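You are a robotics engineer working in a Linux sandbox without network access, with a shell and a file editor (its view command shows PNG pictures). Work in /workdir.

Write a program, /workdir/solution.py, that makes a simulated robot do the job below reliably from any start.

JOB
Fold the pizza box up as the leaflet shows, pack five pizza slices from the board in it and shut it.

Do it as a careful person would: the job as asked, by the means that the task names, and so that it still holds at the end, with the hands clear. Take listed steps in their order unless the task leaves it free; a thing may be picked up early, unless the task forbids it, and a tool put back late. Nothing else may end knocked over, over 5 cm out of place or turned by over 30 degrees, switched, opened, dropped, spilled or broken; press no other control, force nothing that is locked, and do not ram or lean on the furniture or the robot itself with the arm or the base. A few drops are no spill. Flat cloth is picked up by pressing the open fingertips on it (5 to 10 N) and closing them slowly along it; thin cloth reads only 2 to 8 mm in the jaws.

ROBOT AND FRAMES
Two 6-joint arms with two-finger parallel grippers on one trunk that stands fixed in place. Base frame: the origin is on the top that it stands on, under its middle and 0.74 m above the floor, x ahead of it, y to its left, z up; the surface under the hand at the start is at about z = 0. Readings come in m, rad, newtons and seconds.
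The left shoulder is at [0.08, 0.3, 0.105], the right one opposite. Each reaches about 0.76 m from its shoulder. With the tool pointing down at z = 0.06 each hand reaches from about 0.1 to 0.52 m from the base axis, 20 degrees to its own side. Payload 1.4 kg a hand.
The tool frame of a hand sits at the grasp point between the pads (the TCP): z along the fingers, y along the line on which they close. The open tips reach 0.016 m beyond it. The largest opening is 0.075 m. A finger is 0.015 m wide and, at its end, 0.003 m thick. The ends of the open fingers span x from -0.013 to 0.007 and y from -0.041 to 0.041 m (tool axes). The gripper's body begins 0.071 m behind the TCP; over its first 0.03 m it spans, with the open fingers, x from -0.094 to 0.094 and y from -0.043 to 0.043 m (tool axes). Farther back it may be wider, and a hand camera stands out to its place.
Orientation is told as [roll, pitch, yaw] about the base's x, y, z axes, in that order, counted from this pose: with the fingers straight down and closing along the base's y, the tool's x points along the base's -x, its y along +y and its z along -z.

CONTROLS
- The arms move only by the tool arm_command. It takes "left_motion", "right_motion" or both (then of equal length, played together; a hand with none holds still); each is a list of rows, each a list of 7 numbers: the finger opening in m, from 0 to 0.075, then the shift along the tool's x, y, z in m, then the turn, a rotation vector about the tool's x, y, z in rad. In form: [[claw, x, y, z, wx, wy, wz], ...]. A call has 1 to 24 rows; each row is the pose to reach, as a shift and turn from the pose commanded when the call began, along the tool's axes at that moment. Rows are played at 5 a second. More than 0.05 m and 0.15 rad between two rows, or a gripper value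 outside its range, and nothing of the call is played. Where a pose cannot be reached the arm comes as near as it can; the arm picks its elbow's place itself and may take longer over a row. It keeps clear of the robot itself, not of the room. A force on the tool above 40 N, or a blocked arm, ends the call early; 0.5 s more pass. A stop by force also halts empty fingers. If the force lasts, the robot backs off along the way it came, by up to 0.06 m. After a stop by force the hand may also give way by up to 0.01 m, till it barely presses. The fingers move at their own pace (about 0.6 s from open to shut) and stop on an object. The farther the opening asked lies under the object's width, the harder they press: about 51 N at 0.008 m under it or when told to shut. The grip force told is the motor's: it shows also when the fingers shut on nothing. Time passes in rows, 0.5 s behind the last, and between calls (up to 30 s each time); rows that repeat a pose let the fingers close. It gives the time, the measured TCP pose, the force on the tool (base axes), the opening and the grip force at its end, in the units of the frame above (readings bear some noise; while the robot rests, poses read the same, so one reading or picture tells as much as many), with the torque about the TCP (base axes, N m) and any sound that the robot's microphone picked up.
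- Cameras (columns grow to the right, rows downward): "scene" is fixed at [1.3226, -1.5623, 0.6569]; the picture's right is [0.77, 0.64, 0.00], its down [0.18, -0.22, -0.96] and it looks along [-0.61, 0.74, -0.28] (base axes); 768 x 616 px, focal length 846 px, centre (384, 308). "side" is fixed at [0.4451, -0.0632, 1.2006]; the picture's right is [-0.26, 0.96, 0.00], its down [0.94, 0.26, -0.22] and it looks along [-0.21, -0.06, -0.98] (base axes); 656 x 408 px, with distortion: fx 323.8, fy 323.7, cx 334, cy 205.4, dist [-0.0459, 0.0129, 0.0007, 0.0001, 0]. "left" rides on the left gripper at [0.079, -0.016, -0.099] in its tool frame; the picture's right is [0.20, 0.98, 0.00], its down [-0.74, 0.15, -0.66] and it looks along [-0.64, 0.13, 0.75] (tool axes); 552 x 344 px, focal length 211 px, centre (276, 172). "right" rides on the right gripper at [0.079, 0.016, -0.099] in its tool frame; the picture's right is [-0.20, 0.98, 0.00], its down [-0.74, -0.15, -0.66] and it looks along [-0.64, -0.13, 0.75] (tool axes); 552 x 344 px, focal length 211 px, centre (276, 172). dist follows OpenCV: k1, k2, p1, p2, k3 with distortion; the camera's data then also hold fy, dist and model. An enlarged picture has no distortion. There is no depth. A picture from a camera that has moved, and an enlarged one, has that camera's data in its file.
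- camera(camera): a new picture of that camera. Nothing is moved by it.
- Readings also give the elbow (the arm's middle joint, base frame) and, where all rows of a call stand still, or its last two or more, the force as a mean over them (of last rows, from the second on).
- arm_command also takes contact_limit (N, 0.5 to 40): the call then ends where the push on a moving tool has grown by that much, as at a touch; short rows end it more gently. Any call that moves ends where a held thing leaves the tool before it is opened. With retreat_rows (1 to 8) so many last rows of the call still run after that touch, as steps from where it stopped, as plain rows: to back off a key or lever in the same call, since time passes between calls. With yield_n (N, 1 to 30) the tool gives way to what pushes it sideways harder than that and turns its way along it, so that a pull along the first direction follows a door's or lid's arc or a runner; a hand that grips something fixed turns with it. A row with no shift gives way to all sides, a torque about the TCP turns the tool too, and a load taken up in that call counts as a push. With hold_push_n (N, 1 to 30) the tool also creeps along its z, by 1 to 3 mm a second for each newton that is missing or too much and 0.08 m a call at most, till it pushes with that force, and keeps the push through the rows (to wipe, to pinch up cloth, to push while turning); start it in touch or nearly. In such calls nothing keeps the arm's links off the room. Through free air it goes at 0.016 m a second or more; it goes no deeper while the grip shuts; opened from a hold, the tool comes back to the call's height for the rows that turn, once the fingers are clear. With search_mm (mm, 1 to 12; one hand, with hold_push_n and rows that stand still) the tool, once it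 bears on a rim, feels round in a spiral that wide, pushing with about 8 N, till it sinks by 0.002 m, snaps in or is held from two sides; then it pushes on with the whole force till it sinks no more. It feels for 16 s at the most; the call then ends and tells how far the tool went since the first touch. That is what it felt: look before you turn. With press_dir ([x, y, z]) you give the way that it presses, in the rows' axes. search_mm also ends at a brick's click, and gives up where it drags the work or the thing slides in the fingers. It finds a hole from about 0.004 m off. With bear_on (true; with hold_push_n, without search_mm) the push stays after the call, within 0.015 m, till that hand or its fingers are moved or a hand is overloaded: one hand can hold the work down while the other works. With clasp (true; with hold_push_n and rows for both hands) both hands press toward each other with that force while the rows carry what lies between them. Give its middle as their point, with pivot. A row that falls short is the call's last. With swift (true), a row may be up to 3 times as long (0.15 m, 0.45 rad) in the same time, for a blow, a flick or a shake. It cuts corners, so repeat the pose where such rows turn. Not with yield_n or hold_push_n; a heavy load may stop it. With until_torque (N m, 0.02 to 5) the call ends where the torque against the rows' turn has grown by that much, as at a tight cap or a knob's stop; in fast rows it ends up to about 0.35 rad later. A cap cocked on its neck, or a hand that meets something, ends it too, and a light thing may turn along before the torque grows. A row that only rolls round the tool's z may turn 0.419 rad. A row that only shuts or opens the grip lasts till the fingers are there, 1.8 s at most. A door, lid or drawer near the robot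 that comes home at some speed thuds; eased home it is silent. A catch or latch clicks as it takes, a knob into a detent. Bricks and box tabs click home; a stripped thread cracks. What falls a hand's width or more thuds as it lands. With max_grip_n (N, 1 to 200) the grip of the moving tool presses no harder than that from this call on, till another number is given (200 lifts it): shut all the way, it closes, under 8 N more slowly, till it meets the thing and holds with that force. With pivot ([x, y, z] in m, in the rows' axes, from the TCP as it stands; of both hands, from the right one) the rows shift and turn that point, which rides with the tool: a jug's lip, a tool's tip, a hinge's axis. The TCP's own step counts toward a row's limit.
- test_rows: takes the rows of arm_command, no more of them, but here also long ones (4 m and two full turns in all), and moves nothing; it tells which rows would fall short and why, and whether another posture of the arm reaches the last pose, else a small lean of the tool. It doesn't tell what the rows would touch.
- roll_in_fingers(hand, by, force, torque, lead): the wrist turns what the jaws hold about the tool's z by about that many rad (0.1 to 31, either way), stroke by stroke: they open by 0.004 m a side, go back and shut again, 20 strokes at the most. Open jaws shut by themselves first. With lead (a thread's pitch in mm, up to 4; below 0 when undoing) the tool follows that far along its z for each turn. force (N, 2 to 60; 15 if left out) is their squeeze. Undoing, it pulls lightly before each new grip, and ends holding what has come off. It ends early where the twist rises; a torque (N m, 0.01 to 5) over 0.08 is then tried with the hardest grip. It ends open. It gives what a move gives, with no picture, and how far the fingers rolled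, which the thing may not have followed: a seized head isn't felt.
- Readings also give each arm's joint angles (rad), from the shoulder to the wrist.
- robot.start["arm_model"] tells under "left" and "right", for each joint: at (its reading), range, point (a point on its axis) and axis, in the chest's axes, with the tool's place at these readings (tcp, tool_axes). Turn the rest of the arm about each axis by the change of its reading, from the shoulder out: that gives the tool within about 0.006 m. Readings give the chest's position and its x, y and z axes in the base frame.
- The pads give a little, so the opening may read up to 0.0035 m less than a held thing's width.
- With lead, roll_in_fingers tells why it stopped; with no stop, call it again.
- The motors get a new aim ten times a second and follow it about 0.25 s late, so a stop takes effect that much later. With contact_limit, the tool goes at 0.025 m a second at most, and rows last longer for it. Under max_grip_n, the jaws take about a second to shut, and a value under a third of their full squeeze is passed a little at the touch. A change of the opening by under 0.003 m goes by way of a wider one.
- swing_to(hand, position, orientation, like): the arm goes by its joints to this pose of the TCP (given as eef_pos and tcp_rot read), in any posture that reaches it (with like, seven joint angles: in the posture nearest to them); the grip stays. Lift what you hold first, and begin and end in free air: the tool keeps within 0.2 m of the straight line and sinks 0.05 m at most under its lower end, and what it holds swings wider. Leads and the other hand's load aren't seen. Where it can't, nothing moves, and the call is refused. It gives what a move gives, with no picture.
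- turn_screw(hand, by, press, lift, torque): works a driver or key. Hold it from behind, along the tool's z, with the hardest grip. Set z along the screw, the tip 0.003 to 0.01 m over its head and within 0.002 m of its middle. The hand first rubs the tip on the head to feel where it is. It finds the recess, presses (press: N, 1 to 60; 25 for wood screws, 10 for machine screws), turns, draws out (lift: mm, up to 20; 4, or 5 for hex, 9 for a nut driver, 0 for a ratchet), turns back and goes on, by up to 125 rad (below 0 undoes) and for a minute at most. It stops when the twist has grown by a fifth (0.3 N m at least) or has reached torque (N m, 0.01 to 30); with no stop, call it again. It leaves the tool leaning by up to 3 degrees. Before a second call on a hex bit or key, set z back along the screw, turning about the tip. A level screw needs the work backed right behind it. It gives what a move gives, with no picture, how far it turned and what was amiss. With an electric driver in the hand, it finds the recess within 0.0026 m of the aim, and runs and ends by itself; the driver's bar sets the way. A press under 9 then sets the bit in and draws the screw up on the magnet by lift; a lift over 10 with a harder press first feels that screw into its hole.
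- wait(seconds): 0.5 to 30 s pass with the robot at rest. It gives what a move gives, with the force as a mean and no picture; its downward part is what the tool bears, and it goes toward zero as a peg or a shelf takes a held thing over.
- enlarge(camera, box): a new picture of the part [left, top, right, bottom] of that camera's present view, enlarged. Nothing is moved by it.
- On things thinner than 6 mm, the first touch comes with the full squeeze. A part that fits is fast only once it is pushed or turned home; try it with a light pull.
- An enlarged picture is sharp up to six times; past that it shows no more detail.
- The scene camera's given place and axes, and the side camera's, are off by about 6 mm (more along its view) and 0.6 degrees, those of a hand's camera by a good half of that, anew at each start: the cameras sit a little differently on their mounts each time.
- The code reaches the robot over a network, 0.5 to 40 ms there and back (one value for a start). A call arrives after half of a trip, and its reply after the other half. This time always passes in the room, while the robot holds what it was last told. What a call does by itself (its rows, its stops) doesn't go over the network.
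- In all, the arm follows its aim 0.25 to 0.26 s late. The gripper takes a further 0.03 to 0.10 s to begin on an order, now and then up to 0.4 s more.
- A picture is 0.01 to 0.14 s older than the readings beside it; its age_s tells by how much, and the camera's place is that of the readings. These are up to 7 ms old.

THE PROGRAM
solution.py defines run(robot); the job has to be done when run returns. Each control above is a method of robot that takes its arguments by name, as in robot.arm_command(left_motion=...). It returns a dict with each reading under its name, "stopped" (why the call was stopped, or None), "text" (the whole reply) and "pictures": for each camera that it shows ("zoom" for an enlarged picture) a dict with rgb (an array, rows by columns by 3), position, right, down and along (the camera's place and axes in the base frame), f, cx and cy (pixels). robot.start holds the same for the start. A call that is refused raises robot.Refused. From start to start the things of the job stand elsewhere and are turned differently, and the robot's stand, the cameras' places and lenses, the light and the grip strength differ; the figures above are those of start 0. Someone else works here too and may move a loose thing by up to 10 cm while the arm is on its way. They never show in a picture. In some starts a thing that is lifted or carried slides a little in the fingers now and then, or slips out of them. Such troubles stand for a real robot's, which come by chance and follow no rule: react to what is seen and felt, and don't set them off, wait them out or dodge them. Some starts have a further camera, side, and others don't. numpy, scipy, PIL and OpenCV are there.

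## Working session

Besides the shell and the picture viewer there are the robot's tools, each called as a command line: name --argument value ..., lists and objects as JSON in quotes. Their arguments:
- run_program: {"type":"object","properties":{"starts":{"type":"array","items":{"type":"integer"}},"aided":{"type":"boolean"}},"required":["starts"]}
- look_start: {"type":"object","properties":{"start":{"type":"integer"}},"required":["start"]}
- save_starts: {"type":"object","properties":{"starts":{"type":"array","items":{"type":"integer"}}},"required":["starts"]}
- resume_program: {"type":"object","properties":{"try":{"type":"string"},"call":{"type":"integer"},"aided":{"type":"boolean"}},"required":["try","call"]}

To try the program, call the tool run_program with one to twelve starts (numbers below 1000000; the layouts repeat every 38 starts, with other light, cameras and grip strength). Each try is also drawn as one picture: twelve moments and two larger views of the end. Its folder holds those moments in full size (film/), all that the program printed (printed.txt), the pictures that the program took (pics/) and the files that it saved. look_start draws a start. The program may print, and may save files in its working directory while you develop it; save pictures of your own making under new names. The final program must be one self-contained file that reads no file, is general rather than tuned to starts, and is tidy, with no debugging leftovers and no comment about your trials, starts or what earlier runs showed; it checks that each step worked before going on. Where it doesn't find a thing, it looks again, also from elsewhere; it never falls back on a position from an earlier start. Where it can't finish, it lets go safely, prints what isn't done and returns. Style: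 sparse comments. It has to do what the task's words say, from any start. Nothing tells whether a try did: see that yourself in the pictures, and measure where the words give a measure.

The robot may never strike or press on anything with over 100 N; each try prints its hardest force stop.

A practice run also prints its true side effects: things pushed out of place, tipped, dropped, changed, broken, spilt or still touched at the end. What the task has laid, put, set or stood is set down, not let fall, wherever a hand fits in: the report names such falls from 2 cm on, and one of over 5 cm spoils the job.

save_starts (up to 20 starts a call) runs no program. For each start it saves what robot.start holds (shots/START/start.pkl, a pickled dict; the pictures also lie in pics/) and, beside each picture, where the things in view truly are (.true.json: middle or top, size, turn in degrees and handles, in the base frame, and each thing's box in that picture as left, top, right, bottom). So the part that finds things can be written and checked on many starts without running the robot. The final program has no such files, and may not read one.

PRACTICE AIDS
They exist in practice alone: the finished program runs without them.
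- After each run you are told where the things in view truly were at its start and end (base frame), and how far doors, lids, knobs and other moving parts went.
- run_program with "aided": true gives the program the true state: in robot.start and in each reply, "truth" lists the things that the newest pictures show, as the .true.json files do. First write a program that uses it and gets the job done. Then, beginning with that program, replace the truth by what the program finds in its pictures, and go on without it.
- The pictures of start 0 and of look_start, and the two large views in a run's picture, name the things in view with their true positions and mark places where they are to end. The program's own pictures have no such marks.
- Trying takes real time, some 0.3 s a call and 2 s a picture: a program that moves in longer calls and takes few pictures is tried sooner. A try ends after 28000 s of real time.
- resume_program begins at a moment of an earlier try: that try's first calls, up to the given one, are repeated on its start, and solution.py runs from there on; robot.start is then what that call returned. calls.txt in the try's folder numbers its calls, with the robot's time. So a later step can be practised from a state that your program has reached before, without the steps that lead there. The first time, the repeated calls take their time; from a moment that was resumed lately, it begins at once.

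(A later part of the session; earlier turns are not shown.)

```bash
cd /workdir && cat src/rig.py src/body.py src/space.py && cat src/e18.py && cat fake.py
```

```text
STIFFNESS = vec(200, 220, 220, 13.2, 11, 10)
OPEN = 0.075


class Snag(Exception):
    """A move that did not go as planned."""


class Overload(Snag):
    """A move that was stopped by force."""


def other(hand):
    return HANDS[1 - HANDS.index(hand)]


def tip_pose(point, R, side=0.0):
    """The tool pose that puts the fingertips' middle (or the spot `side` along the tool's y) at the point."""
    return pose(point - R @ vec(0, side, TIP), R)


class Step:
    """One aim of a hand: true tool pose, opening asked, a force to exert at a point, and the opening expected."""

    def __init__(self, T, jaw, force=(0, 0, 0), at=None, span=None):
        self.T, self.jaw, self.span = T, jaw, jaw if span is None else span
        self.at = apply(T, (0, 0, TIP)) if at is None else at
        self.wrench = np.r_[force, np.cross(self.at - T[:3, 3], force)]

    def placed(self, frame, vigour=1.0):
        return Step(frame @ self.T, self.jaw, vigour * frame[:3, :3] @ self.wrench[:3], apply(frame, self.at), self.span)


class Rig:
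    """Moves the hands in true coordinates, allowing for the arms' errors and softness."""

    def __init__(self, robot):
        self.robot, self.now = robot, robot.start
        self.lenses = {name: View(name, picture, None) for name, picture in robot.start['pictures'].items()}
        self.fixed = [name for name in self.lenses if name not in HANDS]
        self.world = World(robot.start)
        self.command, self.aim, self.synced = {}, {}, {}
        self.carrying, self.clicks = None, 0
        for hand in HANDS:
            self.rebase(hand, min(OPEN, self.now[hand + '_width']))

    def call(self, name, **args):
        reply = getattr(self.robot, name)(**args)
        if 'left_eef_pos' in reply:
            self.clicks += sum(line.count('click') for line in reply['text'].splitlines() if line.startswith('heard'))
            self.now = reply
        return reply

    def tool(self, hand):
        return self.world.tool(hand, self.now)

    def width(self, hand):
        return self.now[hand + '_width']

    def posture(self, hand, T=None):
        return self.world.chain[hand].joints([self.aim[hand].T if T is None else T])[0][0]

    def balls(self, hand):
        return arm_balls(self.world.chain[hand], self.posture(hand), self.width(hand))

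    def rebase(self, hand, jaw):
        self.command[hand], self.aim[hand], self.synced[hand] = read_pose(self.now, hand), Step(self.tool(hand), jaw), False

    def motor_poses(self, hand, steps):
        chain = self.world.chain[hand]
        out = []
        for step, q in zip(steps, self.world.motor_joints(hand, [s.T for s in steps])):
            if step.wrench.any():
                q = q + chain.jacobian(q).T @ step.wrench / STIFFNESS
            out.append(chain.forward(np.clip(q, chain.range[:, 0] + 0.03, chain.range[:, 1] - 0.03)))
        return out

    def between(self, hand, steps, pace, twist):
        """Fills in rows between the steps, so that none is longer than pace (m) and twist (rad)."""
        out, a = [], self.aim[hand]
        for b in steps:
            jaw = a.jaw if abs(b.jaw - a.jaw) < 0.0032 and b.jaw > 0 else b.jaw
            d, angle = gap(a.T, b.T)
            n = max(1, math.ceil(max(d / pace, angle / twist, np.abs(b.wrench - a.wrench)[:3].max() / 5) - 0.01))
            for s in np.arange(1, n + 1) / n:
                out.append(Step(blend(a.T, b.T, s), jaw))
                out[-1].wrench = a.wrench + s * (b.wrench - a.wrench)
            a = out[-1]
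        return out

    def move(self, hand, *steps, pace=0.03, twist=0.145, rest=0, **options):
        rows = self.between(hand, steps, pace, twist)
        rows += rows[-1:] * rest
        todo = list(zip(self.motor_poses(hand, rows), rows))
        while todo:
            part, last = [], self.command[hand]
            while todo and len(part) < 24:
                T, row = todo[0]
                d, angle = gap(last, T)
                n = math.ceil(max(d / 0.049, angle / 0.149))
                last = blend(last, T, 1 / n) if n > 1 else todo.pop(0)[0]
                part.append((last, row))
            shifts = [inv(self.command[hand]) @ T for T, _ in part]
            motion = [[float(np.clip(row.jaw, 0, OPEN)), *D[:3, 3].tolist(), *rotvec(D[:3, :3]).tolist()]
                      for D, (_, row) in zip(shifts, part)]
            reply = self.call('arm_command', **{hand + '_motion': motion}, **options)
            self.command[hand], self.aim[hand] = part[-1]
            slip = re.search(r'row (\d+).*held thing left', reply['stopped'] or '')
            if slip and self.carrying != hand:
                todo = part[int(slip[1]):] + todo
                self.command = {h: read_pose(self.now, h) for h in HANDS}
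            elif reply['stopped'] or any('out of reach' in key for key in reply):
                for h in HANDS if reply['stopped'] else [hand]:
                    self.rebase(h, self.aim[h].jaw)
                raise (Overload if 'force' in (reply['stopped'] or '') else Snag)(reply['stopped'] or 'out of reach')

    def swing(self, hand, T):
        M = self.motor_poses(hand, [Step(T, 0)])[0]
        like = np.insert(self.posture(hand, M), 2, 0).tolist()
        orientation = Rotation.from_matrix(M[:3, :3] @ DOWN).as_euler('xyz').tolist()
        try:
            reply = self.call('swing_to', hand=hand, position=M[:3, 3].tolist(), orientation=orientation, like=like)
        except self.robot.Refused:
            return
        if reply['stopped']:
            self.rebase(hand, self.aim[hand].jaw)
            raise Snag(reply['stopped'])
        self.command[hand], self.aim[hand], self.synced[hand] = M, Step(T, self.aim[hand].jaw), True

    def feel(self, hand, step, spot, height, stay=0):
        """Touches down with this spot of the tool on something of known height. Gives the error that remains."""
        self.move(hand, Step(shifted(step.T, 0.006 * Z), step.jaw), rest=1)
        free = self.now[hand + '_force'][2]
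        for dz in np.arange(0, -0.022, -0.003):
            self.move(hand, Step(shifted(step.T, dz * Z), step.jaw, -7 * Z), pace=0.004, rest=1)
            push = self.now[hand + '_force'][2] - free
            if push > 3.5:
                break
        else:
            raise Snag('nothing under the finger')
        height -= 0.00015 * push
        self.world.felt(hand, self.now, spot, height, 0.0007)
        here = self.tool(hand)
        self.aim[hand] = Step(here, step.jaw, -7 * Z)
        for force in (11, 15, 19, 22, 25):
            if self.now[hand + '_force'][2] - free < stay:
                self.move(hand, Step(here, step.jaw, -force * Z), rest=1)
        return apply(here, spot)[2] - height

    def view(self, camera, around=None, half=0.3):
        if around is None:
            return View(camera, self.call('camera', camera=camera)['pictures'][camera], self.now)
        whole = self.lenses[camera]
        centre, depth = whole.project(self.world.eye(whole), np.asarray(around, float))
        size = np.minimum(whole.size, whole.size / whole.size[0] * 2 * half * whole.f / depth)
        corner = np.clip(centre - size / 2, 0, whole.size - size)
        box = [int(a) for a in (*corner, *(corner + size))]
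        return View(camera, self.call('enlarge', camera=camera, box=box)['pictures']['zoom'], self.now)


HANDS = ('left', 'right')
TIP = 0.016
# Convex pieces of one finger, closed, on the tool's +y side, and of the gripper's body (tool axes).
FINGER = [np.array([(x, y, z) for x0, x1, t, z in piece for x in (x0, x1) for y in (0, t)]) / 1000 for piece in (
    [(-4, 6, 3, 16), (-27, 7, 8, -8)], [(-27, 7, 8, -8), (-52, 7, 17, -32)], [(-52, 7, 17, -32), (-92, 7, 24, -43), (-92, 7, 24, -56)])]


def block(lo, hi):
    return np.array([(x, y, z) for x in (lo[0], hi[0]) for y in (lo[1], hi[1]) for z in (lo[2], hi[2])], float)


RAIL, MOTOR, MOUNT = (block(*corners) for corners in GRIPPER[1:])
POST = [(vec(0, 0, 0.005), vec(0, 0, 0.07), 0.05), (vec(0, 0, 0.07), vec(-0.16, 0, 0.62), 0.025)]


def finger_pieces(opening):
    return [(p + (0, opening / 2, 0)) * (1, s, 1) for p in FINGER for s in (1, -1)]


def arm_capsules(chain, q):
    p = [apply(T, a) for T, a in zip(chain.frames(q), chain.point)]
    wrist = apply(chain.forward(q), chain.wrist)
    return [(p[0] * (1, 1, 0), p[0], 0.042), (p[0], p[1], 0.052), (p[1], p[2], 0.04), (p[2], p[2] + 0.3 * (p[3] - p[2]), 0.078),
            (p[2], p[3], 0.055), (p[3], wrist, 0.045), (wrist, wrist + 1.6 * (p[4] - wrist), 0.042)]


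def capsule_hull(a, b, r):
    ball = np.vstack([np.eye(3), -np.eye(3), block(-np.ones(3), np.ones(3)) / 3 ** 0.5]) * r * 1.15
    return np.vstack([a + ball, b + ball])


# The gripper as balls (x, y, z, radius in tool axes): one closed finger, and the body.
FINGER_BALLS = np.array([(x, y, z, r) for xs, y, z, r in [
    ((1,), 1.5, 12, 4), ((2, -12), 3, 2, 5), ((2, -11, -24), 4, -10, 5.5), ((0, -18, -37), 7, -24, 8), ((-3, -28, -55), 10, -38, 11),
    ((-5, -42, -80), 12, -50, 12)] for x in xs]) / 1000
BODY_BALLS = np.array([(x, y, -65, 12) for x in (-83, -57, -31, -4) for y in (-36, -12, 12, 36)]
                      + [(-53, 0, z, 44) for z in (-110, -150, -190)] + [(x, 0, -110, 27) for x in (10, 42, 74)]) / 1000
FINGERS = 2 * len(FINGER_BALLS)
HAND_BALLS = np.vstack([FINGER_BALLS, FINGER_BALLS * (1, -1, 1, 1), BODY_BALLS])
SPREAD = np.outer(np.sign(HAND_BALLS[:, 1]) * (np.arange(len(HAND_BALLS)) < FINGERS), (0, 0.5, 0, 0))


def carried(Ts, balls):
    centres = apply(Ts, balls[..., :3])
    return np.concatenate([centres, np.broadcast_to(balls[..., 3:], centres.shape[:-1] + (1,))], -1)


def string_of_balls(capsules, counts, extra=0.0):
    return np.concatenate([np.concatenate([a + (b - a) * s, np.full(a.shape[:-1] + (1,), r + extra)], -1)[..., None, :]
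                           for (a, b, r), n in zip(capsules, counts) for s in np.linspace(0, 1, n)], -2)


def hand_balls(Ts, jaw):
    return carried(Ts, HAND_BALLS + np.asarray(jaw)[..., None, None] * SPREAD)


def arm_balls(chain, qs, jaw):
    """Fingers, gripper body and arm, for a stack of postures."""
    arm = string_of_balls(arm_capsules(chain, qs)[2:], (6, 2, 5, 2, 2), 0.006)
    return np.concatenate([hand_balls(chain.forward(qs), jaw), arm[..., 1:, :]], -2)


class Space:
    """Things to keep clear of: slabs (frame, low corner, high corner) and balls."""

    def __init__(self, slabs=(), balls=None):
        self.slabs = list(slabs)
        balls = np.zeros((0, 4)) if balls is None else balls.reshape(-1, 4)
        self.trees = [(r, spatial.cKDTree(balls[balls[:, 3] == r, :3])) for r in np.unique(balls[:, 3])]

    def clearance(self, balls):
        """The free distance around each ball."""
        centre = balls[..., :3]
        free = np.ones(centre.shape[:-1])
        for T, low, high in self.slabs:
            p = (centre - T[:3, 3]) @ T[:3, :3]
            free = np.minimum(free, np.linalg.norm(np.maximum(np.maximum(low - p, p - high), 0), axis=-1))
        for r, tree in self.trees:
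            free = np.minimum(free, tree.query(centre, distance_upper_bound=r + 0.12)[0] - r)
        return free - balls[..., 3]


TABLE_SLAB = (np.eye(4), vec(-2, -2, -1), vec(2, 2, 0))
POST_BALLS = string_of_balls(POST, (2, 16), 0.003)


def card_slabs(box, folds, without=()):
    return [(box @ T, vec(*PANELS[name]['outline'].min(0), 0), vec(*PANELS[name]['outline'].max(0), THICK))
            for name, T in panel_frames(folds).items() if name not in without]


def lying(folds):
    return [name for name, T in panel_frames(folds).items() if apply(T, np.insert(PANELS[name]['outline'], 2, 0, 1))[:, 2].max() < 0.008]


def joint_path(postures, step=0.07):
    out = [postures[0][None]]
    for a, b in zip(postures, postures[1:]):
        out.append(np.linspace(a, b, 1 + max(1, math.ceil(np.abs(b - a).max() / step)))[1:])
    return np.vstack(out)


def free_path(chain, space, qa, qb, jaw, load, effort):
    """Postures that lead from qa to qb through free air, or None."""
    low, high = chain.range[:, 0] + 0.1, chain.range[:, 1] - 0.1

    def free(qs):
        balls = arm_balls(chain, qs, jaw)
        return space.clearance(balls if load is None else np.concatenate([balls, carried(chain.forward(qs), load)], -2))

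    def room(qs):
        return chain.joints(chain.forward(qs))[1].min()

    def raised(q, by):
        T = chain.forward(q)
        (up,), (spare,) = chain.joints([shifted(T, by * Z)])
        return np.clip(up if spare > 0.1 else q - (0, by / np.linalg.norm(T[:2, 3] - chain.base), 0, 0, 0, 0), low, high)

    def routes():
        rng = np.random.default_rng(1)
        yield []
        for top in (0.08, 0.11, 0.15, 0.2, 0.26):
            yield [raised(q, max(0.0, top - chain.forward(q)[2, 3])) for q in (qa, qb)]
        for k in range(effort):
            middle = np.clip((qa + qb) / 2 + rng.normal(size=6) * (0.2 + k / 100), low, high)
            yield [raised(qa, rng.uniform(0, 0.12)), raised(middle, rng.uniform(0, 0.2)), raised(qb, rng.uniform(0, 0.12))]

    ends, least = free(np.array([qa, qb])) - 0.003, min(0.07, room(np.array([qa, qb])) - 0.02)
    for margin in (0.015, 0.006):
        for route in routes():
            qs = joint_path([qa, *route, qb])
            gone = np.r_[0, np.cumsum(np.abs(np.diff(qs, axis=0)).max(1))][:, None]
            need = np.minimum(margin, np.minimum(ends[0] + margin * gone, ends[1] + margin * (gone[-1] - gone)))
            if room(qs) >= least and (free(qs) >= need).all():
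                return [qa, *route, qb]


def run(robot):
    variant('e33', [dict(limit=1700), dict(no_side=1, limit=1700), dict(limit=1700)])
    SNAP.update(['shut'])
    logged_run(robot)
"""Kinematic stand-in for the robot, to test the planning."""
import pickle, sys, json, glob, time
for f in 'geom kin card body world space rig ops site plan jobs sight packer'.split():
    exec(compile(open(f'/workdir/src/{f}.py').read(), f'src/{f}.py', 'exec'))
np.set_printoptions(suppress=True, precision=1, linewidth=200)
def things(n):
    T = {}; sl = {}
    for f in glob.glob(f'/workdir/shots/{n}/pics/*.true.json'):
        for t in json.load(open(f))['things']:
            T[t['name']] = t
            if t['name'] == 'pizza slice': sl[tuple(t['centre'])] = t
    return T, list(sl.values())
class Fake:
    class Refused(Exception): pass
    def __init__(self, n):
        self.start = pickle.load(open(f'/workdir/shots/{n}/start.pkl', 'rb'))
        self.chain = {h: Chain(self.start, h) for h in HANDS}
        self.T = {h: read_pose(self.start, h) for h in HANDS}
        self.w = {h: 0.075 for h in HANDS}
        self.t = 0
    def reply(self):
        r = dict(stopped=None, text='heard: click, click', time=self.t)
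        for h in HANDS:
            r[h + '_eef_pos'] = self.T[h][:3, 3]; r[h + '_tcp_rot'] = Rotation.from_matrix(self.T[h][:3, :3] @ DOWN).as_euler('xyz')
            r[h + '_joint angles'] = np.insert(self.chain[h].joints([self.T[h]])[0][0], 2, 0)
            r[h + '_width'] = self.w[h]; r[h + '_force'] = np.zeros(3); r[h + '_gripper_force'] = 4 * (self.w[h] == SNUG)
        return r
    def arm_command(self, **a):
        for h in HANDS:
            if h + '_motion' in a:
                row = a[h + '_motion'][-1]
                self.T[h] = self.T[h] @ pose(row[1:4], turn(row[4:], 1.0)); self.w[h] = max(row[0], 0.042 if a.get('max_grip_n') == 5.5 else 0.003)
                self.t += 0.5 + 0.2 * len(a[h + '_motion'])
        return self.reply()
    def swing_to(self, hand, position, orientation, like):
        self.T[hand] = pose(position, Rotation.from_euler('xyz', orientation).as_matrix() @ DOWN)
        return self.reply()
class Sim(Packer):
    def feel(self, hand, step, spot, height, stay=0):
        self.move(hand, step); return 0.0
    def check_box(self, hand): return self.world.box()
    def check_slice(self, hand, piece): return piece
    def check_packed(self, hand): self.packed += 1
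    def sees_shut(self, o):
        self.world.bend(SHUT, 0); return True
    def find_pizza(self):
        if not self.site.slices: raise Stuck('no pizza')
    def look(self, hand, likely, doubtful):
        if len(likely) > 1:
            for name, a in (likely[0] if self.failed else likely[2]).items():
                if self.job.name[0] == 'crack' and name == self.job.name[1] and not self.failed: a = likely[1][name]
                self.world.assume(self.world.index(name), a, 0)
    def bring_nearer(self, piece):
        t = time.process_time(); self.save('a')
        try: spot = super().bring_nearer(piece)
        except Snag as e:
            print('SNAG', e); raise
        self.site.slices.append(spot); print('nearer', (piece[:2, 3] * 1e3).round(), (spot[:2, 3] * 1e3).round(), f'cpu {time.process_time() - t:.1f}')
    def save(self, tag):
        pickle.dump((self.world.x, self.site.slices, self.robot.T, self.robot.w, self.holding, self.packed), open(f'/workdir/fail{self.n}{tag}.pkl', 'wb'))
    def perform(self, *a):
        try: super().perform(*a)
        except Snag as e:
            self.failed = True; print('SNAG', e, end=' '); raise
    def attempt(self, job, hand, way, *a):
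        self.job, self.failed, t = job, False, time.process_time(); self.save('a')
        super().attempt(job, hand, way, *a)
        print(f'{job.name[0]} {job.name[1]} {hand[0]} cost {way.cost:.1f} t={self.now["time"]:.0f} cpu {time.process_time() - t:.1f}', flush=True)
        if self.failed: __import__('shutil').copy(f'/workdir/fail{self.n}a.pkl', f'/workdir/fail{self.n}.pkl')
    def relocate(self, jobs, ready, shun):
        t = time.process_time(); self.save('a')
        try: h = super().relocate(jobs, ready, shun)
        except Snag as e:
            print('SNAG', e, [j.name for j in ready], flush=True); __import__('shutil').copy(f'/workdir/fail{self.n}a.pkl', f'/workdir/fail{self.n}.pkl')
            if isinstance(e, NoPlace) and not shun and ready[0].name in self.cramped: raise Stuck(f'no place {ready[0].name}')
            raise
        print(f'#{h[0]}', *(self.world.x[:3] * [1e3, 1e3, 57.3]).round().astype(int), f'cpu {time.process_time() - t:.1f}', flush=True)
def setup(n):
    T, sl = things(n)
    g = Sim(Fake(n)); g.n = n
    b = T.get('board') or dict(centre=np.mean([t['centre'] for t in sl], 0), yaw=sl[0]['yaw'])
    g.site = Site(*pickle.load(open('/workdir/tables.pkl', 'rb'))[n], flat_pose(*b['centre'][:2], rad(b['yaw'])), [pose(vec(*t['centre']) - 0.01 * Z, turn(Z, rad(t['yaw']))) for t in sl])
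    g.packed = 5 - len(sl)
    g.world.put_box(flat_pose(*T['pizza box']['centre'][:2], rad(T['pizza box']['yaw'] - 90)))
    return g
def restore(n):
    g = setup(n)
    g.world.x, g.site.slices, g.robot.T, g.robot.w, g.holding, g.packed = pickle.load(open(f'/workdir/fail{n}.pkl', 'rb'))
    g.now = g.robot.reply()
    for h in HANDS: g.rebase(h, g.robot.w[h])
    return g
if __name__ == '__main__':
    g = (restore if sys.argv[2:] else setup)(int(sys.argv[1]))
    try:
        g.work(); print('DONE', round(g.now['time']), 'drags', g.attempts['drag', 'box'], 'cpu', round(time.process_time()))
    except Stuck as e:
        print('STUCK', e)
```

```bash
cd /workdir && cat src/dev.py && cat src/card.py | head -80
```

```text
import pickle, time, traceback
T0 = time.time()
LOG = open('log.txt', 'w')
np.set_printoptions(suppress=True, precision=1, linewidth=200)
SHORT = {'front wall': 'front', 'wall top': 'rim', 'inner wall': 'inner', 'back wall': 'back', 'lid': 'lid', 'lid flap': 'flap',
         'left side': 'side-', 'right side': 'side+', 'left front ear': 'ear-', 'right front ear': 'ear+',
         'left back ear': 'heel-', 'right back ear': 'heel+', 'left lid wing': 'wing-', 'right lid wing': 'wing+'}
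TRUTH = dict(folds={}, seen=set(), box=None, slices=[], board=None)
RECORD, VIEWS, SHOWN, SAID, COUNT, FRESH, SNAP = [], [], {}, set(), [0], set(), set()


def log(*a):
    print(*a, file=LOG, flush=True)


def ints(a):
    return ','.join(f'{x:.0f}' for x in a)


def note(reply):
    if not reply.get('truth'):
        return
    TRUTH['seen'], TRUTH['slices'] = set(), []
    for t in reply['truth']:
        n = t['name'].replace('pizza box ', '')
        if n in SHORT:
            TRUTH['folds'][SHORT[n]] = t['now']; TRUTH['seen'].add(SHORT[n]); FRESH.add(SHORT[n])
        elif n == 'pizza box':
            TRUTH['box'] = t
        elif n == 'pizza slice':
            TRUTH['slices'].append(t)
        elif n == 'board':
            TRUTH['board'] = t


def hook(cls, name):
    def wrapper(f):
        old = getattr(cls, name)
        setattr(cls, name, lambda self, *a, **k: f(old, self, *a, **k))
    return wrapper


@hook(Rig, 'call')
def _(old, self, name, **args):
    if self.now['time'] > OPT.get('limit', 9999) and not OPT.get('over'):
        OPT['over'] = 1
        raise Stuck('OUT OF TIME')
    r = old(self, name, **args)
    COUNT[0] += 1
    note(r)
    if 'left_eef_pos' in r:
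        RECORD.append(dict(name=name, args=args, reply={k: v for k, v in r.items() if k not in ('pictures', 'text')}))
    if r.get('stopped'):
        log('   stopped:', r['stopped'][:110])
    for line in r['text'].split('\n'):
        if line.strip() and not line.startswith(('time', 'left_', 'right_', 'chest', 'truth', 'left joints allow', 'right joints allow')) and name not in ('camera', 'enlarge') and line[:40] not in SAID:
            log('   TEXT', line[:250])
            if 'short' not in line and 'sound' not in line and 'click' not in line and 'heard' not in line:
                SAID.add(line[:40])
    return r


def true_box():
    b = TRUTH['box']
    return flat_pose(b['centre'][0], b['centre'][1], rad(b['yaw'] - 90))


def true_slice(t):
    return pose(vec(*t['centre']) - 0.01 * Z, turn(Z, rad(t['yaw'])))


def box_error(w):
    if not TRUTH['box']:
        return ''
    return 'err ' + ints([*(w.x[:2] - true_box()[:2, 3]) * 1e3, deg(wrap(w.x[2] - yaw_of(true_box())))])


def show(g, h, tag=''):
    b = TRUTH['box']
    T = g.tool(h); B = g.world.box()
    w = g.now[h + '_width']
    e = np.degrees(rotvec(T[:3, :3] @ g.aim[h].T[:3, :3].T))
    ang = ' '.join(f"{k}={v:.0f}" for k, v in sorted(TRUTH['folds'].items()) if abs(v - SHOWN.get(k, 0)) > 1.5)
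    SHOWN.update({k: v for k, v in TRUTH['folds'].items() if abs(v - SHOWN.get(k, 0)) > 1.5})
    box = f" box={ints(vec(*b['centre']) * 1000)} {b['yaw'] - 90:.0f} t{b['tilt']}" if b else ''
    log(f"{tag} {h[0]} tip={ints(apply(inv(B) @ T, (0, 0, TIP)) * 1000)} w={w * 1000:.0f} e={ints(e)} F={ints(g.now[h + '_force'])} g={g.now[h + '_gripper_force']:.0f}" + (box if box != SHOWN.get('box') else '') + ' ' + ang)
    SHOWN['box'] = box


@hook(Rig, 'view')
def _(old, self, camera, around=None, half=0.3):
    v = old(self, camera, around, half)
    VIEWS.append(dict(camera=camera, jpg=cv2.imencode('.jpg', v.rgb, [cv2.IMWRITE_JPEG_QUALITY, 96, cv2.IMWRITE_JPEG_SAMPLING_FACTOR, cv2.IMWRITE_JPEG_SAMPLING_FACTOR_444])[1], f=v.f, centre=v.centre, told=v.told, call=COUNT[0], job=getattr(self, 'job_name', ('survey', '')),
                      reply={k: a for k, a in self.now.items() if k not in ('pictures', 'text')}, x=self.world.x.copy(), P=self.world.P.copy(),
                      truth=pickle.loads(pickle.dumps(TRUTH)), site=dict(vars(self.site)), packed=self.packed))
    return v


@hook(Hands, 'play')
def _(old, self, hand, move, box, vigour):
    old(self, hand, move, box, vigour)
    if isinstance(move, Until):
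        return
    show(self, hand, ' ')
    if move.aside is AWAY:
        for h in HANDS:
            self.view(h)
    if self.job_name[0] in SNAP:
        self.view('scene', box[:3, 3] + 0.04 * Z, 0.25)


@hook(Hands, 'take_hold')
def _(old, self, hand, *a):
    old(self, hand, *a)
    show(self, hand, '  hold')


@hook(Packer, 'attempt')
def _(old, self, job, hand, way, *a):
    self.job_name = job.name
    log(f'# {job.name} {hand} cost {way.cost:.1f} call {COUNT[0]} t={self.now["time"]:.0f} cpu {time.process_time():.0f}')
    old(self, job, hand, way, *a)


@hook(Packer, 'move_box')
def _(old, self, jobs, ready):
    self.job_name = ('drag', 'box')
    log(f'# {self.job_name} for {ready[0].name} call {COUNT[0]} t={self.now["time"]:.0f} cpu {time.process_time():.0f}')
    old(self, jobs, ready)


_snag = Snag.__init__
Snag.__init__ = lambda self, *a: (log('SNAG', *a), _snag(self, *a))[1]
_study = study


def study(w, views, likely, doubtful, wide=False):
    sure = _study(w, views, likely, doubtful, wide)
    log('   study', ''.join(v.camera[:2] for v in views), 'LOST' if sure is None else ' '.join(f'{n[0]}:{deg(w.fold(n[0])):.0f}/{s:.2f}' for n, s in sure.items()))
    return sure


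@hook(Watcher, 'look')
def _(old, self, hand, likely, doubtful):
    FRESH.clear()
    old(self, hand, likely, doubtful)
    w, a = self.world, self.angles()
    ang = ' '.join(f"{k}={v:.0f}" for k, v in sorted(a.items()) if abs(v - SHOWN.get('e' + k, 0)) > 2.5)
    SHOWN.update({'e' + k: v for k, v in a.items() if abs(v - SHOWN.get('e' + k, 0)) > 2.5})
    bad = ' '.join(f"{k}:{a[k]:.0f}~{TRUTH['folds'][k]:.0f}" for k in sorted(FRESH) if abs(a[k] - TRUTH['folds'][k]) > (15 if k in ('rim', 'inner') else 6))
    log('   look', ints(w.x[:3] * [1e3, 1e3, 57.3]), box_error(w), '->', ang, 'WRONG ' + bad if bad else '')


@hook(Watcher, 'sees_shut')
def _(old, self, otherwise):
    shut = old(self, otherwise)
    log('   sees_shut', shut, OPT['merits'], 'lid', round(deg(self.world.fold('lid'))), 'true', [round(TRUTH['folds'].get(n, 0)) for n in ('back', 'lid', 'flap')], box_error(self.world))
    return shut


@hook(Watcher, 'check_box')
def _(old, self, hand):
    x, n = self.world.x.copy(), COUNT[0]
    box = old(self, hand)
    log('   check', COUNT[0] - n, 'moved', ints((self.world.x - x)[:3] * [1e3, 1e3, 57.3]), box_error(self.world))
    return box


@hook(Watcher, 'find_pizza')
def _(old, self, *a):
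    n = COUNT[0]
    old(self, *a)
    b = TRUTH['board']
    log('   pizza', len(self.site.slices), 'calls', COUNT[0] - n, 'board', ints(self.site.board[:2, 3] * 1e3), b and 'err ' + ints((self.site.board[:2, 3] - b['centre'][:2]) * 1e3), [round(T[2, 3] * 1e3) for T in self.site.slices])


@hook(Watcher, 'slices_in_box')
def _(old, self, view):
    found = old(self, view)
    B = inv(self.world.box())
    log('   in box', [ints([*(B @ T)[:2, 3] * 1e3, deg(yaw_of(B @ T)) % 180]) for _, T in found],
        [ints([*apply(inv(true_box()), t['centre']) * 1e3, (t['yaw'] - TRUTH['box']['yaw'] + 90) % 180]) for t in TRUTH['slices']
         if np.abs(apply(inv(true_box()), t['centre'])[:2] / (0.09, 0.135)).max() <= 1])
    return found


def _plain(o):
    if isinstance(o, dict):
        return {k: _plain(v) for k, v in o.items()}
    if isinstance(o, (list, tuple)):
        return (list if isinstance(o, list) else tuple)(_plain(v) for v in o)
    return o


def variant(tag, options):
    import os
    for i in range(99):
        try:
            os.close(os.open(f'/tmp/variant_{tag}_{i}', os.O_CREAT | os.O_EXCL))
            break
        except FileExistsError:
            pass
    OPT.update(options[i % len(options)])
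    log('variant', i, OPT, os.getcwd())


@hook(Packer, '__init__')
def _(old, self, robot):
    old(self, robot)
    if OPT.get('no_side'):
        self.fixed = ['scene']
        robot.start['pictures'].pop('side', None)


@hook(Packer, 'work')
def _(old, self):
    try:
        old(self)
        log('DONE')
    except Stuck as e:
        log('STUCK', e)
        raise


_run = run


def logged_run(robot):
    note(robot.start)
    try:
        _run(robot)
    except Exception:
        log(traceback.format_exc())
        raise
    finally:
        pickle.dump(_plain(dict(views=VIEWS, record=RECORD, start=dict(robot.start))), open('rec.pkl', 'wb'))
        log(f'real {time.time() - T0:.0f} sim {RECORD[-1]["reply"]["time"]:.0f} cpu {time.process_time():.0f}')


# The blank in its own frame, in mm: x runs from the lid to the front wall, y across, z up.
THICK = 0.003


def _mirror(half):
    return half + [(x, -y) for x, y in reversed(half)]


def _panels():
    rows = [
        ('base', None, (0, 0), Z, _mirror([(-79, 126.5), (79, 126.5)])),
        ('front', 'base', (79, 0), -Y, _mirror([(79, 127.9), (128.1, 127.9)])),
        ('rim', 'front', (128.1, 0), -Y, _mirror([(128.1, 123.7), (134.8, 123.7)])),
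        ('inner', 'rim', (134.8, 0), -Y, _mirror([(134.8, 123.7), (181.8, 120.5), (181.8, 87.3), (184.9, 85.3),
                                                  (184.9, 54.7), (181.8, 52.7)])),
        ('back', 'base', (-79, 0), Y, _mirror([(-128.2, 126.7), (-79, 126.7)])),
        ('lid', 'back', (-128.2, 0), Y, _mirror([(-276.2, 122.5), (-128.2, 122.5)])),
        ('flap', 'lid', (-276.2, 0), Y, _mirror([(-317, 105.5), (-276.2, 117.5)])),
    ]
    for s, t in ((1, '+'), (-1, '-')):
        for name, parent, (x, y), axis, outline in [
            ('side', 'base', (0, 126.5), s * X, [(-76.4, 126.5), (-76.4, 175.7), (76.4, 175.7), (76.4, 126.5)]),
            ('ear', 'side' + t, (75.8, 0), -Y, [(75.8, 130.6), (75.8, 173.9), (115.4, 173.9), (135.5, 163.9), (135.5, 130.6)]),
            ('heel', 'side' + t, (-75.8, 0), Y, [(-132.2, 130.6), (-132.2, 163.9), (-112.4, 173.9), (-75.8, 173.9), (-75.8, 130.6)]),
            ('wing', 'lid', (0, 122.2), s * X, [(-269.5, 122.2), (-253.5, 163.3), (-180, 163.3), (-162.3, 154.6), (-145.8, 141.7),
                                                (-136, 130.5), (-134.3, 122.2)]),
        ]:
            rows.append((name + t, parent, (x, s * y), axis, [(a, s * b) for a, b in outline][::s]))
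    return {name: dict(parent=parent, point=vec(x / 1000, y / 1000, THICK / 2), axis=axis, outline=np.array(outline) / 1000)
            for name, parent, (x, y), axis, outline in rows}


PANELS = _panels()
NAMES = list(PANELS)
FOLDS = NAMES[1:]
SLOTS = [np.array([(70, 51.8 * s), (74.8, 51.8 * s), (74.8, 88.6 * s), (70, 88.6 * s)])[::s] / 1000 for s in (1, -1)]


def _swing(panel):
    S = np.zeros((4, 4))
    S[:3, :3] = np.cross(np.eye(3), panel['axis'])
    S[:3, 3] = -S[:3, :3] @ panel['point']
    return S


SWINGS = {name: _swing(PANELS[name]) for name in FOLDS}


def panel_frames(folds):
    """Where each panel's flat coordinates lie in the box frame, for these fold angles (rad; single or in stacks)."""
    out = {'base': np.eye(4)}
    for name, S in SWINGS.items():
        a = np.asarray(folds.get(name, 0.0))[..., None, None]
        out[name] = out[PANELS[name]['parent']] @ (np.eye(4) + np.sin(a) * S + (1 - np.cos(a)) * (S @ S))
    return out


LOCKED = {'front': 89.5, 'rim': 83, 'inner': 96, 'side+': 89.5, 'side-': 89.5, 'ear+': 90, 'ear-': 90}


def locked(folds):
    return folds['front'] > rad(80) and folds['rim'] + folds['inner'] > rad(165)


def enclosed(folds):
    return ['ear+', 'ear-'] * int(locked(folds))


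def branch(*names):
    """These panels and all that hang on them."""
    out = list(names)
    for name in FOLDS:
        if PANELS[name]['parent'] in out and name not in out:
            out.append(name)
    return out


def inside(outline, xy):
```

```bash
cd /workdir && ls tries 2>/dev/null | head -3; ls | head -100 | tr '\n' ' '; cat seg.sh; for r in 047 048 049; do grep -H "sees_shut" $(ls -d */${r}_start*)/log.txt 2>/dev/null | head -0; done; for d in $(ls -d */04[789]_start*); do grep "sees_shut" $d/log.txt | head -4 | sed "s|^|$(basename $d)|"; done
```

```text
__pycache__ a.txt b.txt base.py brief.py build.sh e1.txt e2.txt e_1.py e_2.py e_3.py ed.py edit48.py edit48b.py f0.txt f1.txt f10.txt f11.txt f12.txt f13.txt f14.txt f15.txt f16.txt f17.txt f18.txt f19.txt f2.txt f3.txt f4.txt f5.txt f6.txt f7.txt f8.txt f9.txt fail0.pkl fail0a.pkl fail10.pkl fail10a.pkl fail11a.pkl fail12.pkl fail12a.pkl fail13.pkl fail13a.pkl fail14a.pkl fail15.pkl fail15a.pkl fail16a.pkl fail17.pkl fail18.pkl fail18a.pkl fail19.pkl fail19a.pkl fail1a.pkl fail2.pkl fail2a.pkl fail3.pkl fail3a.pkl fail4.pkl fail4a.pkl fail5a.pkl fail6a.pkl fail7a.pkl fail8.pkl fail8a.pkl fail9.pkl fail9a.pkl fake.py fit_a.pkl fk.sh fs.sh last.sh log.txt mont.py o0.txt o1.txt old pick.py pics plot.py rec.py runs seg.sh shots sim2d.py sim2r.py solution.py src start0 state.py t_a.py t_ang.py t_arms.py t_body.py t_cal.py t_calls.py t_cem.py t_chk.py t_d.py t_e.py t_e1.py #!/bin/bash
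# seg.sh run pattern [nth]
awk -v p="$2" -v k="${3:-1}" '/^#/{f=0; if (index($0,p)) {n++; if (n==k) f=1}} f' runs/$1/log.txt | grep -v "TEXT" | sed -E 's/ cpu [0-9.]+//; s/stopped: stopped in //; s/the force on the tool passed its limit//; s/\(the readings.*//' | grep -v '^SNAG stopped' | cut -c1-130
048_start39   sees_shut True [301, 926] lid 93 true [20, 94, 86] err 2,-0,0
048_start39   sees_shut True [0, 906] lid 93 true [20, 94, 86] err 2,-1,0
048_start42   sees_shut False [192, 0] lid 76 true [15, 76, 25] err 6,2,-0
048_start42   sees_shut False [133, 0] lid 78 true [15, 77, -7] err 6,2,0
048_start42   sees_shut False [122, 18] lid 78 true [15, 76, -7] err 5,2,0
048_start42   sees_shut False [136, 135] lid 54 true [15, 56, -4] err 4,7,-1
048_start45   sees_shut False [187, 50] lid 73 true [19, 76, 29] err -5,0,0
048_start45   sees_shut False [318, 0] lid 78 true [19, 77, -8] err -4,0,0
048_start45   sees_shut False [287, 0] lid 77 true [19, 76, -8] err -5,0,-0
048_start45   sees_shut False [211, 12] lid 57 true [19, 57, -6] err -7,1,1
048_start46   sees_shut False [138, 0] lid 76 true [20, 75, -1] err -1,-1,-0
048_start46   sees_shut False [0, 0] lid 67 true [20, 75, -1] err -1,7,5
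048_start46   sees_shut False [196, 0] lid 76 true [20, 75, -2] err -0,-2,-0
048_start46   sees_shut False [185, 119] lid 54 true [20, 56, -2] err -0,-1,-0
048_start47   sees_shut False [83, 0] lid 64 true [15, 74, 19] err 9,2,-0
048_start47   sees_shut False [400, 0] lid 77 true [15, 76, -2] err 9,3,-1
048_start47   sees_shut False [407, 0] lid 77 true [15, 75, -1] err 9,3,0
048_start47   sees_shut False [170, 59] lid 56 true [15, 56, 0] err 9,3,-1
048_start48   sees_shut False [8, 0] lid 69 true [16, 74, 30] err -5,5,-2
048_start48   sees_shut False [112, 14] lid 76 true [16, 76, -6] err -12,5,-0
048_start48   sees_shut False [108, 8] lid 76 true [16, 76, -6] err -12,6,-0
048_start48   sees_shut False [123, 39] lid 52 true [16, 55, -5] err -10,1,-0
048_start49   sees_shut False [32, 68] lid 73 true [21, 76, 27] err 15,-3,1
048_start49   sees_shut False [225, 71] lid 78 true [21, 77, -6] err 11,-4,-0
048_start49   sees_shut False [165, 90] lid 78 true [21, 76, -11] err 11,-3,0
048_start49   sees_shut False [166, 177] lid 55 true [21, 56, -9] err 9,-2,0
048_start53   sees_shut False [325, 100] lid 76 true [18, 76, 23] err -9,-1,-0
048_start53   sees_shut False [414, 100] lid 78 true [18, 77, -6] err -8,-1,0
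048_start53   sees_shut False [426, 109] lid 78 true [18, 77, -6] err -8,-1,0
048_start53   sees_shut False [78, 158] lid 47 true [18, 56, -4] err -7,1,0
048_start54   sees_shut False [0, 0] lid 67 true [17, 76, 26] err -0,2,-3
048_start54   sees_shut False [0, 0] lid 67 true [17, 78, -9] err -11,9,-5
048_start54   sees_shut False [0, 0] lid 67 true [17, 78, -14] err -13,10,-6
048_start54   sees_shut False [315, 94] lid 58 true [17, 56, -12] err 0,2,0
048_start55   sees_shut False [252, 0] lid 76 true [15, 76, 28] err -5,1,0
048_start55   sees_shut False [308, 0] lid 78 true [15, 77, -6] err -6,1,-0
048_start55   sees_shut False [295, 0] lid 78 true [15, 77, -6] err -6,0,-0
048_start55   sees_shut False [33, 18] lid 47 true [15, 56, -4] err -2,2,-0
048_start56   sees_shut False [0, 93] lid 48 true [39, 32, 69] err 3,0,7
048_start56   sees_shut False [171, 57] lid 78 true [39, 76, 31] err -2,-4,0
048_start56   sees_shut False [30, 50] lid 73 true [39, 76, 27] err -1,-4,1
048_start56   sees_shut False [39, 55] lid 72 true [39, 77, 21] err -1,-3,-0
049_start20   sees_shut False [0, 0] lid 48 true [36, 15, 78] err -29,-14,29
049_start20   sees_shut False [0, 0] lid 67 true [36, 74, 24] err 7,-5,-17
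049_start20   sees_shut False [0, 0] lid 67 true [36, 74, -3] err 11,-9,-19
049_start20   sees_shut False [0, 0] lid 67 true [36, 74, -3] err 11,-8,-19
049_start21   sees_shut True [0, 172] lid 89 true [36, 25, 89] err 4,-1,-0
049_start24   sees_shut False [0, 11] lid 48 true [46, 26, 73] err -30,-29,-17
049_start24   sees_shut False [78, 89] lid 65 true [46, 77, 16] err 7,6,-0
049_start24   sees_shut False [93, 77] lid 66 true [46, 78, -7] err 6,1,0
049_start24   sees_shut False [410, 102] lid 78 true [46, 77, -6] err 6,-3,-0
049_start25   sees_shut True [0, 488] lid 94 true [16, 95, 85] err -1,-1,-0
049_start25   sees_shut True [0, 511] lid 94 true [16, 95, 85] err -2,-2,-0
049_start47   sees_shut True [0, 952] lid 92 true [19, 93, 87] err 10,1,-0
049_start47   sees_shut True [0, 1070] lid 92 true [19, 93, 87] err 9,1,-0
```

```bash
cd /workdir && sed -n 1,125p src/sight.py
```

```text
class Plan:
    """A level raster in a frame's x and y, onto which pictures are laid."""

    def __init__(self, frame, low, high, cell, height=0.0):
        self.frame, self.low, self.cell = frame, vec(*low), cell
        self.xy = np.stack(np.meshgrid(*[np.arange(a, b + cell / 2, cell) for a, b in zip(low, high)], indexing='ij'), -1)
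        self.points = apply(frame, np.insert(self.xy, 2, height, 2))

    def lay(self, world, view):
        """The log colours of the cells, and which of them are in sight."""
        uv, depth = view.project(world.eye(view), self.points)
        colour = view.sample(view.log, uv)
        seen = ~np.isnan(colour[..., 0]) & (depth > 0.04) & (view.sample(world.robot_mask(view), uv, 1) == 0)
        return np.nan_to_num(colour, nan=4.0), seen


    def fall(self, value, seen, blur):
        """The direction in which a value drops from cell to cell, as complex numbers of up to unit size."""
        g = -(ndimage.gaussian_filter(value, 0.7, (1, 0)) + 1j * ndimage.gaussian_filter(value, 0.7, (0, 1)))
        return ndimage.gaussian_filter(g / (np.abs(g) + 0.07) * ndimage.binary_erosion(seen, iterations=2), blur / self.cell)

    def match(self, field, spots, weights, headings):
        """How well a pattern of weights at spots (x + iy) suits the field, for each heading and each cell as its origin."""
        shape = [fft.next_fast_len(n + int(np.abs(spots).max() / self.cell)) for n in field.shape]
        spectrum, out = fft.fft2(field, shape), []
        for spin in np.exp(1j * np.asarray(headings)):
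            kernel, p = np.zeros(shape, np.complex64), np.round(spots * spin / self.cell)
            np.add.at(kernel, (p.real.astype(int), p.imag.astype(int)), weights * (spin if np.iscomplexobj(weights) else 1))
            out.append(fft.ifft2(spectrum * fft.fft2(kernel).conj()).real[:field.shape[0], :field.shape[1]])
        return np.array(out)

    def peaks(self, score, headings, apart):
        """The best places in turn, as score and pose, each this far from those before it."""
        best, which = score.max(0), score.argmax(0)
        while best.max() > -np.inf:
            i = np.unravel_index(best.argmax(), best.shape)
            yield best[i], self.frame @ flat_pose(*self.xy[i], headings[which[i]])
            best[np.linalg.norm(self.xy - self.xy[i], axis=2) < apart] = -np.inf


def warmth(colour):
    return colour[..., 0] - colour[..., 2]


def outline_places(world, views, plan, value, outline, normals, headings):
    """Places where the value drops outward all along this outline."""
    field, count, spots, normals = 0, 1, outline @ (1, 1j), normals @ (1, 1j)
    for view in views:
        colour, seen = plan.lay(world, view)
        weight = 0.5 if view.camera == 'scene' else 1
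        field, count = field + weight * plan.fall(value(colour), seen, 0.012 if view.camera in HANDS else 0.008), count + weight * seen
    sides = [np.round(np.angle(normals) / rad(90)) % 4 == k for k in range(4)]
    score = sum(np.sqrt(np.maximum(plan.match(field / count, spots[side], normals[side], headings) / side.sum(), 0) + 0.01) for side in sides)
    return plan.peaks(score, headings, 0.05)


def blank_places(world, views):
    beyond = MARK_XY + 0.012 * MARK_NORMAL
    rim = ~np.any([inside(panel['outline'], beyond) for panel in PANELS.values()], 0)
    plan, headings = Plan(np.eye(4), (-0.3, -0.9), (0.95, 0.9), 0.008), np.radians(np.arange(0, 360, 4))
    for cameras, count in ((['scene'], 3), (HANDS, 2), (['side'], 1)):
        if group := [view for view in views if view.camera in cameras]:
            places = outline_places(world, group, plan, lambda colour: colour.mean(2), MARK_XY[rim], MARK_NORMAL[rim], headings)
            yield from (T for _, T in itertools.islice(places, count))


def find_blank(world, views):
    """Searches the table for the flat blank, either way round. Tells whether it was found."""
    before = world.state(views)
    for T in blank_places(world, views):
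        results = []
        for flip in (0, math.pi):
            world.put_box(T @ about(-0.066 * X, Z, flip), 0.015, 0.05)
            shown = sorted(views, key=lambda view: -np.abs(world.odds(view, world.marks(view))).sum() * (1 + (view.camera not in HANDS)))
            results.append((sum(settle(world, [view])[1] for view in shown[:4]), world.state(views), shown[4:]))
            world.restore(before)
        merit, state, rest = max(results, key=lambda r: r[0])
        if merit > 200:
            world.restore(state)
            for view in rest:
                settle(world, [view])
            return True
    return False


def find_board(world, views, near):
    """The board, whose middle lies near this point."""
    s = np.linspace(-0.95, 0.95, 40)
    outline = np.array([(k, t)[::d] for d in (1, -1) for k in (1, -1) for t in s])
    plan = Plan(pose((*near[:2], 0)), (-0.34, -0.34), (0.34, 0.34), 0.004, BOARD[2] * 0.7)
    places = outline_places(world, views, plan, warmth, outline * BOARD[:2], np.trunc(outline), np.radians(np.arange(0, 180, 2)))
    return next(T for _, T in places if np.linalg.norm(T[:2, 3] - near[:2]) < 0.16)


def _topping():
    """Spots on and around a slice's top, their yellowness (cheese, sauce, crust, sausage), and how alike all slices are there."""
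    x, y = (a.ravel() for a in np.meshgrid(np.arange(-28, 29, 2), np.arange(-62, 63, 2)))
    sausage = np.minimum(np.hypot(x, y + 26), np.hypot(x, y - 8))
    value = np.select([(np.abs(x) > 21) | (np.abs(y) > 53), y > 39, y > 33, sausage < 13.5], [0, 0.15, -0.4, -0.6], 0.28)
    return (x + 1j * y) / 1000, value - value.mean(), np.select([sausage < 9, sausage < 17], [0.3, 0.05], 1)


SPOTS, TOPPING, ALIKE = _topping()


def yellowness(colour):
    return np.clip(colour @ (-1, 2, -1), -0.7, 0.4)


def slice_fit(view, eye, T):
    """How like a slice the picture is at this place (up to 1), and how much of the place is in sight."""
    uv, depth = view.project(eye, apply(T, np.column_stack([SPOTS.real, SPOTS.imag, 0 * ALIKE + SLICE[2]]))[None])
    colour = view.sample(view.log, uv)[0]
    seen = ~np.isnan(colour[:, 0]) & (depth[0] > 0.03) & (view.sample(view.hidden, uv, 1)[0] == 0)
    if seen.mean() < 0.3:
        return 0, 0
    cov = np.cov(yellowness(colour[seen]) + 0.3 * colour[seen, 1], TOPPING[seen], aweights=ALIKE[seen])
    return cov[0, 1] / np.sqrt((cov[0, 0] + 0.004) * cov[1, 1] + 1e-9), seen.mean()


def find_slices(world, view, near, half, ground):
    """The slices that this view shows lying at this height around a point: worth of the sighting, and pose."""
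    plan = Plan(pose((*near[:2], ground)), (-half, -half), (half, half), 0.004, SLICE[2])
```

```bash
cd /workdir && grep -n "^def \|^class \|    def " src/world.py | tr '\n' ' '; sed -n '/^def settle/,$p' src/world.py; sed -n '/    def state/,/    def marks/p' src/world.py | head -60; grep -h -c "pizza slice" shots/*/pics/000_scene.true.json | tr '\n' ' '
```

```text
3:def nudge(x): 7:def read_pose(reply, hand): 11:def read_joints(reply, hand): 15:def weight_torques(chain, q): 29:class View: 32:    def __init__(self, camera, picture, reply): 50:    def gradient(self): 53:    def project(self, eye, points): 57:    def within(self, uv, margin=0): 60:    def sample(self, image, uv, outside=np.nan): 66:class World: 74:    def __init__(self, start): 84:    def box(self, x=None): 88:    def folds(self, x=None): 91:    def fold(self, name): 94:    def index(self, name): 97:    def assume(self, i, value, spread): 102:    def state(self, views=()): 105:    def restore(self, state): 110:    def put_box(self, T, shift=0.01, twist=0.03): 113:    def bend(self, degrees, spread): 117:    def latch(self): 121:    def loosen(self, shift, twist): 125:    def joint_error(self, hand, tau, x): 132:    def tool(self, hand, reply, x=None, tau=None): 140:    def felt(self, hand, reply, spot, height, spread): 152:    def motor_joints(self, hand, Ts): 158:    def reach(self, hand, Ts): 164:    def eye(self, view, x=None, slip=None): 173:    def robot_mask(self, view): 178:    def draw_robot(self, view): 201:    def frames(self, x=None, angles=None): 205:    def marks(self, view, known=NAMES, angles=None, shown=None): 245:    def evidence(self, view, m, reach): 269:    def tan(view, m, line): 275:    def odds(self, view, m, reach=1, fresh=1.0): 291:    def merit(self, view, known=NAMES): 297: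    def agreement(self, views, known=NAMES): 301:    def read(self, views, names, cases, prior, known): 323:    def slopes(self, view, m): 325:        def pixels(frames, eye): 343:    def fit(self, views, known=NAMES): 387:    def climb(A, strength, weight, reach, z, steps):     def state(self, views=()):
        return self.x.copy(), self.P.copy(), [(view, view.slip) for view in views]

    def restore(self, state):
        self.x, self.P = state[0].copy(), state[1].copy()
        for view, slip in state[2]:
            view.slip = slip

    def put_box(self, T, shift=0.01, twist=0.03):
        self.assume(self.part['box'], [T[0, 3], T[1, 3], yaw_of(T), 0, 0, 0], [shift, shift, twist, 0, 0, 0])

    def bend(self, degrees, spread):
        for name, angle in degrees.items():
            self.assume(self.index(name), rad(angle), spread)

    def latch(self):
        for name, angle in LOCKED.items():
            self.assume(self.index(name), rad(angle), 0.05 if name in ('rim', 'inner') else 0.008)

    def loosen(self, shift, twist):
        i = self.part['box'][:3]
        self.P[i, i] += np.square([shift, shift, twist])

    def joint_error(self, hand, tau, x):
        e = x[self.part[hand + ' arm']]
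        d = e[6:12].copy()
        d[1:5] += e[12:16] * (tau[1:5] - (6, 3.5, 0, 0))
        d[3:5] += e[16:18] * np.tanh(tau[3:5] / 0.05)
        return d

    def tool(self, hand, reply, x=None, tau=None):
        """Where the tool truly is at these readings."""
        x = self.x if x is None else x
        chain, q = self.chain[hand], read_joints(reply, hand)
        tau = weight_torques(chain, q) if tau is None else tau
        true = nudge(x[self.part[hand + ' arm']]) @ chain.forward(q + self.joint_error(hand, tau, x))
        return true @ inv(chain.forward(q)) @ read_pose(reply, hand)

    def felt(self, hand, reply, spot, height, spread):
        """Takes in that this spot of the tool bears on something of known height."""
        z = apply(self.tool(hand, reply), spot)[2]
        J = np.zeros(len(self.x))
        for i in self.part[hand + ' arm']:
            x = self.x.copy()
            x[i] += 1e-5
            J[i] = (apply(self.tool(hand, reply, x), spot)[2] - z) / 1e-5
        gain = self.P @ J / (J @ self.P @ J + spread ** 2)
        self.x = self.x + gain * (height - z)
        self.P = self.P - np.outer(gain, J @ self.P)

    def motor_joints(self, hand, Ts):
        """The joint readings at which the tool truly is at these poses."""
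        chain = self.chain[hand]
        q = chain.joints(inv(nudge(self.x[self.part[hand + ' arm']])) @ np.asarray(Ts))[0]
        return np.array([a - self.joint_error(hand, weight_torques(chain, a), self.x) for a in q])

    def reach(self, hand, Ts):
        """The posture at each of these true poses, and the room that the arm has there."""
        error = self.joint_error(hand, vec(0, 6, 3.5, 0, 0, 0), self.x)
        q, room = self.chain[hand].joints(Ts, error)
1 1 1 1 1 1 1 1 1 1 1 1 1 1 1 1 1 1 1 1 
```

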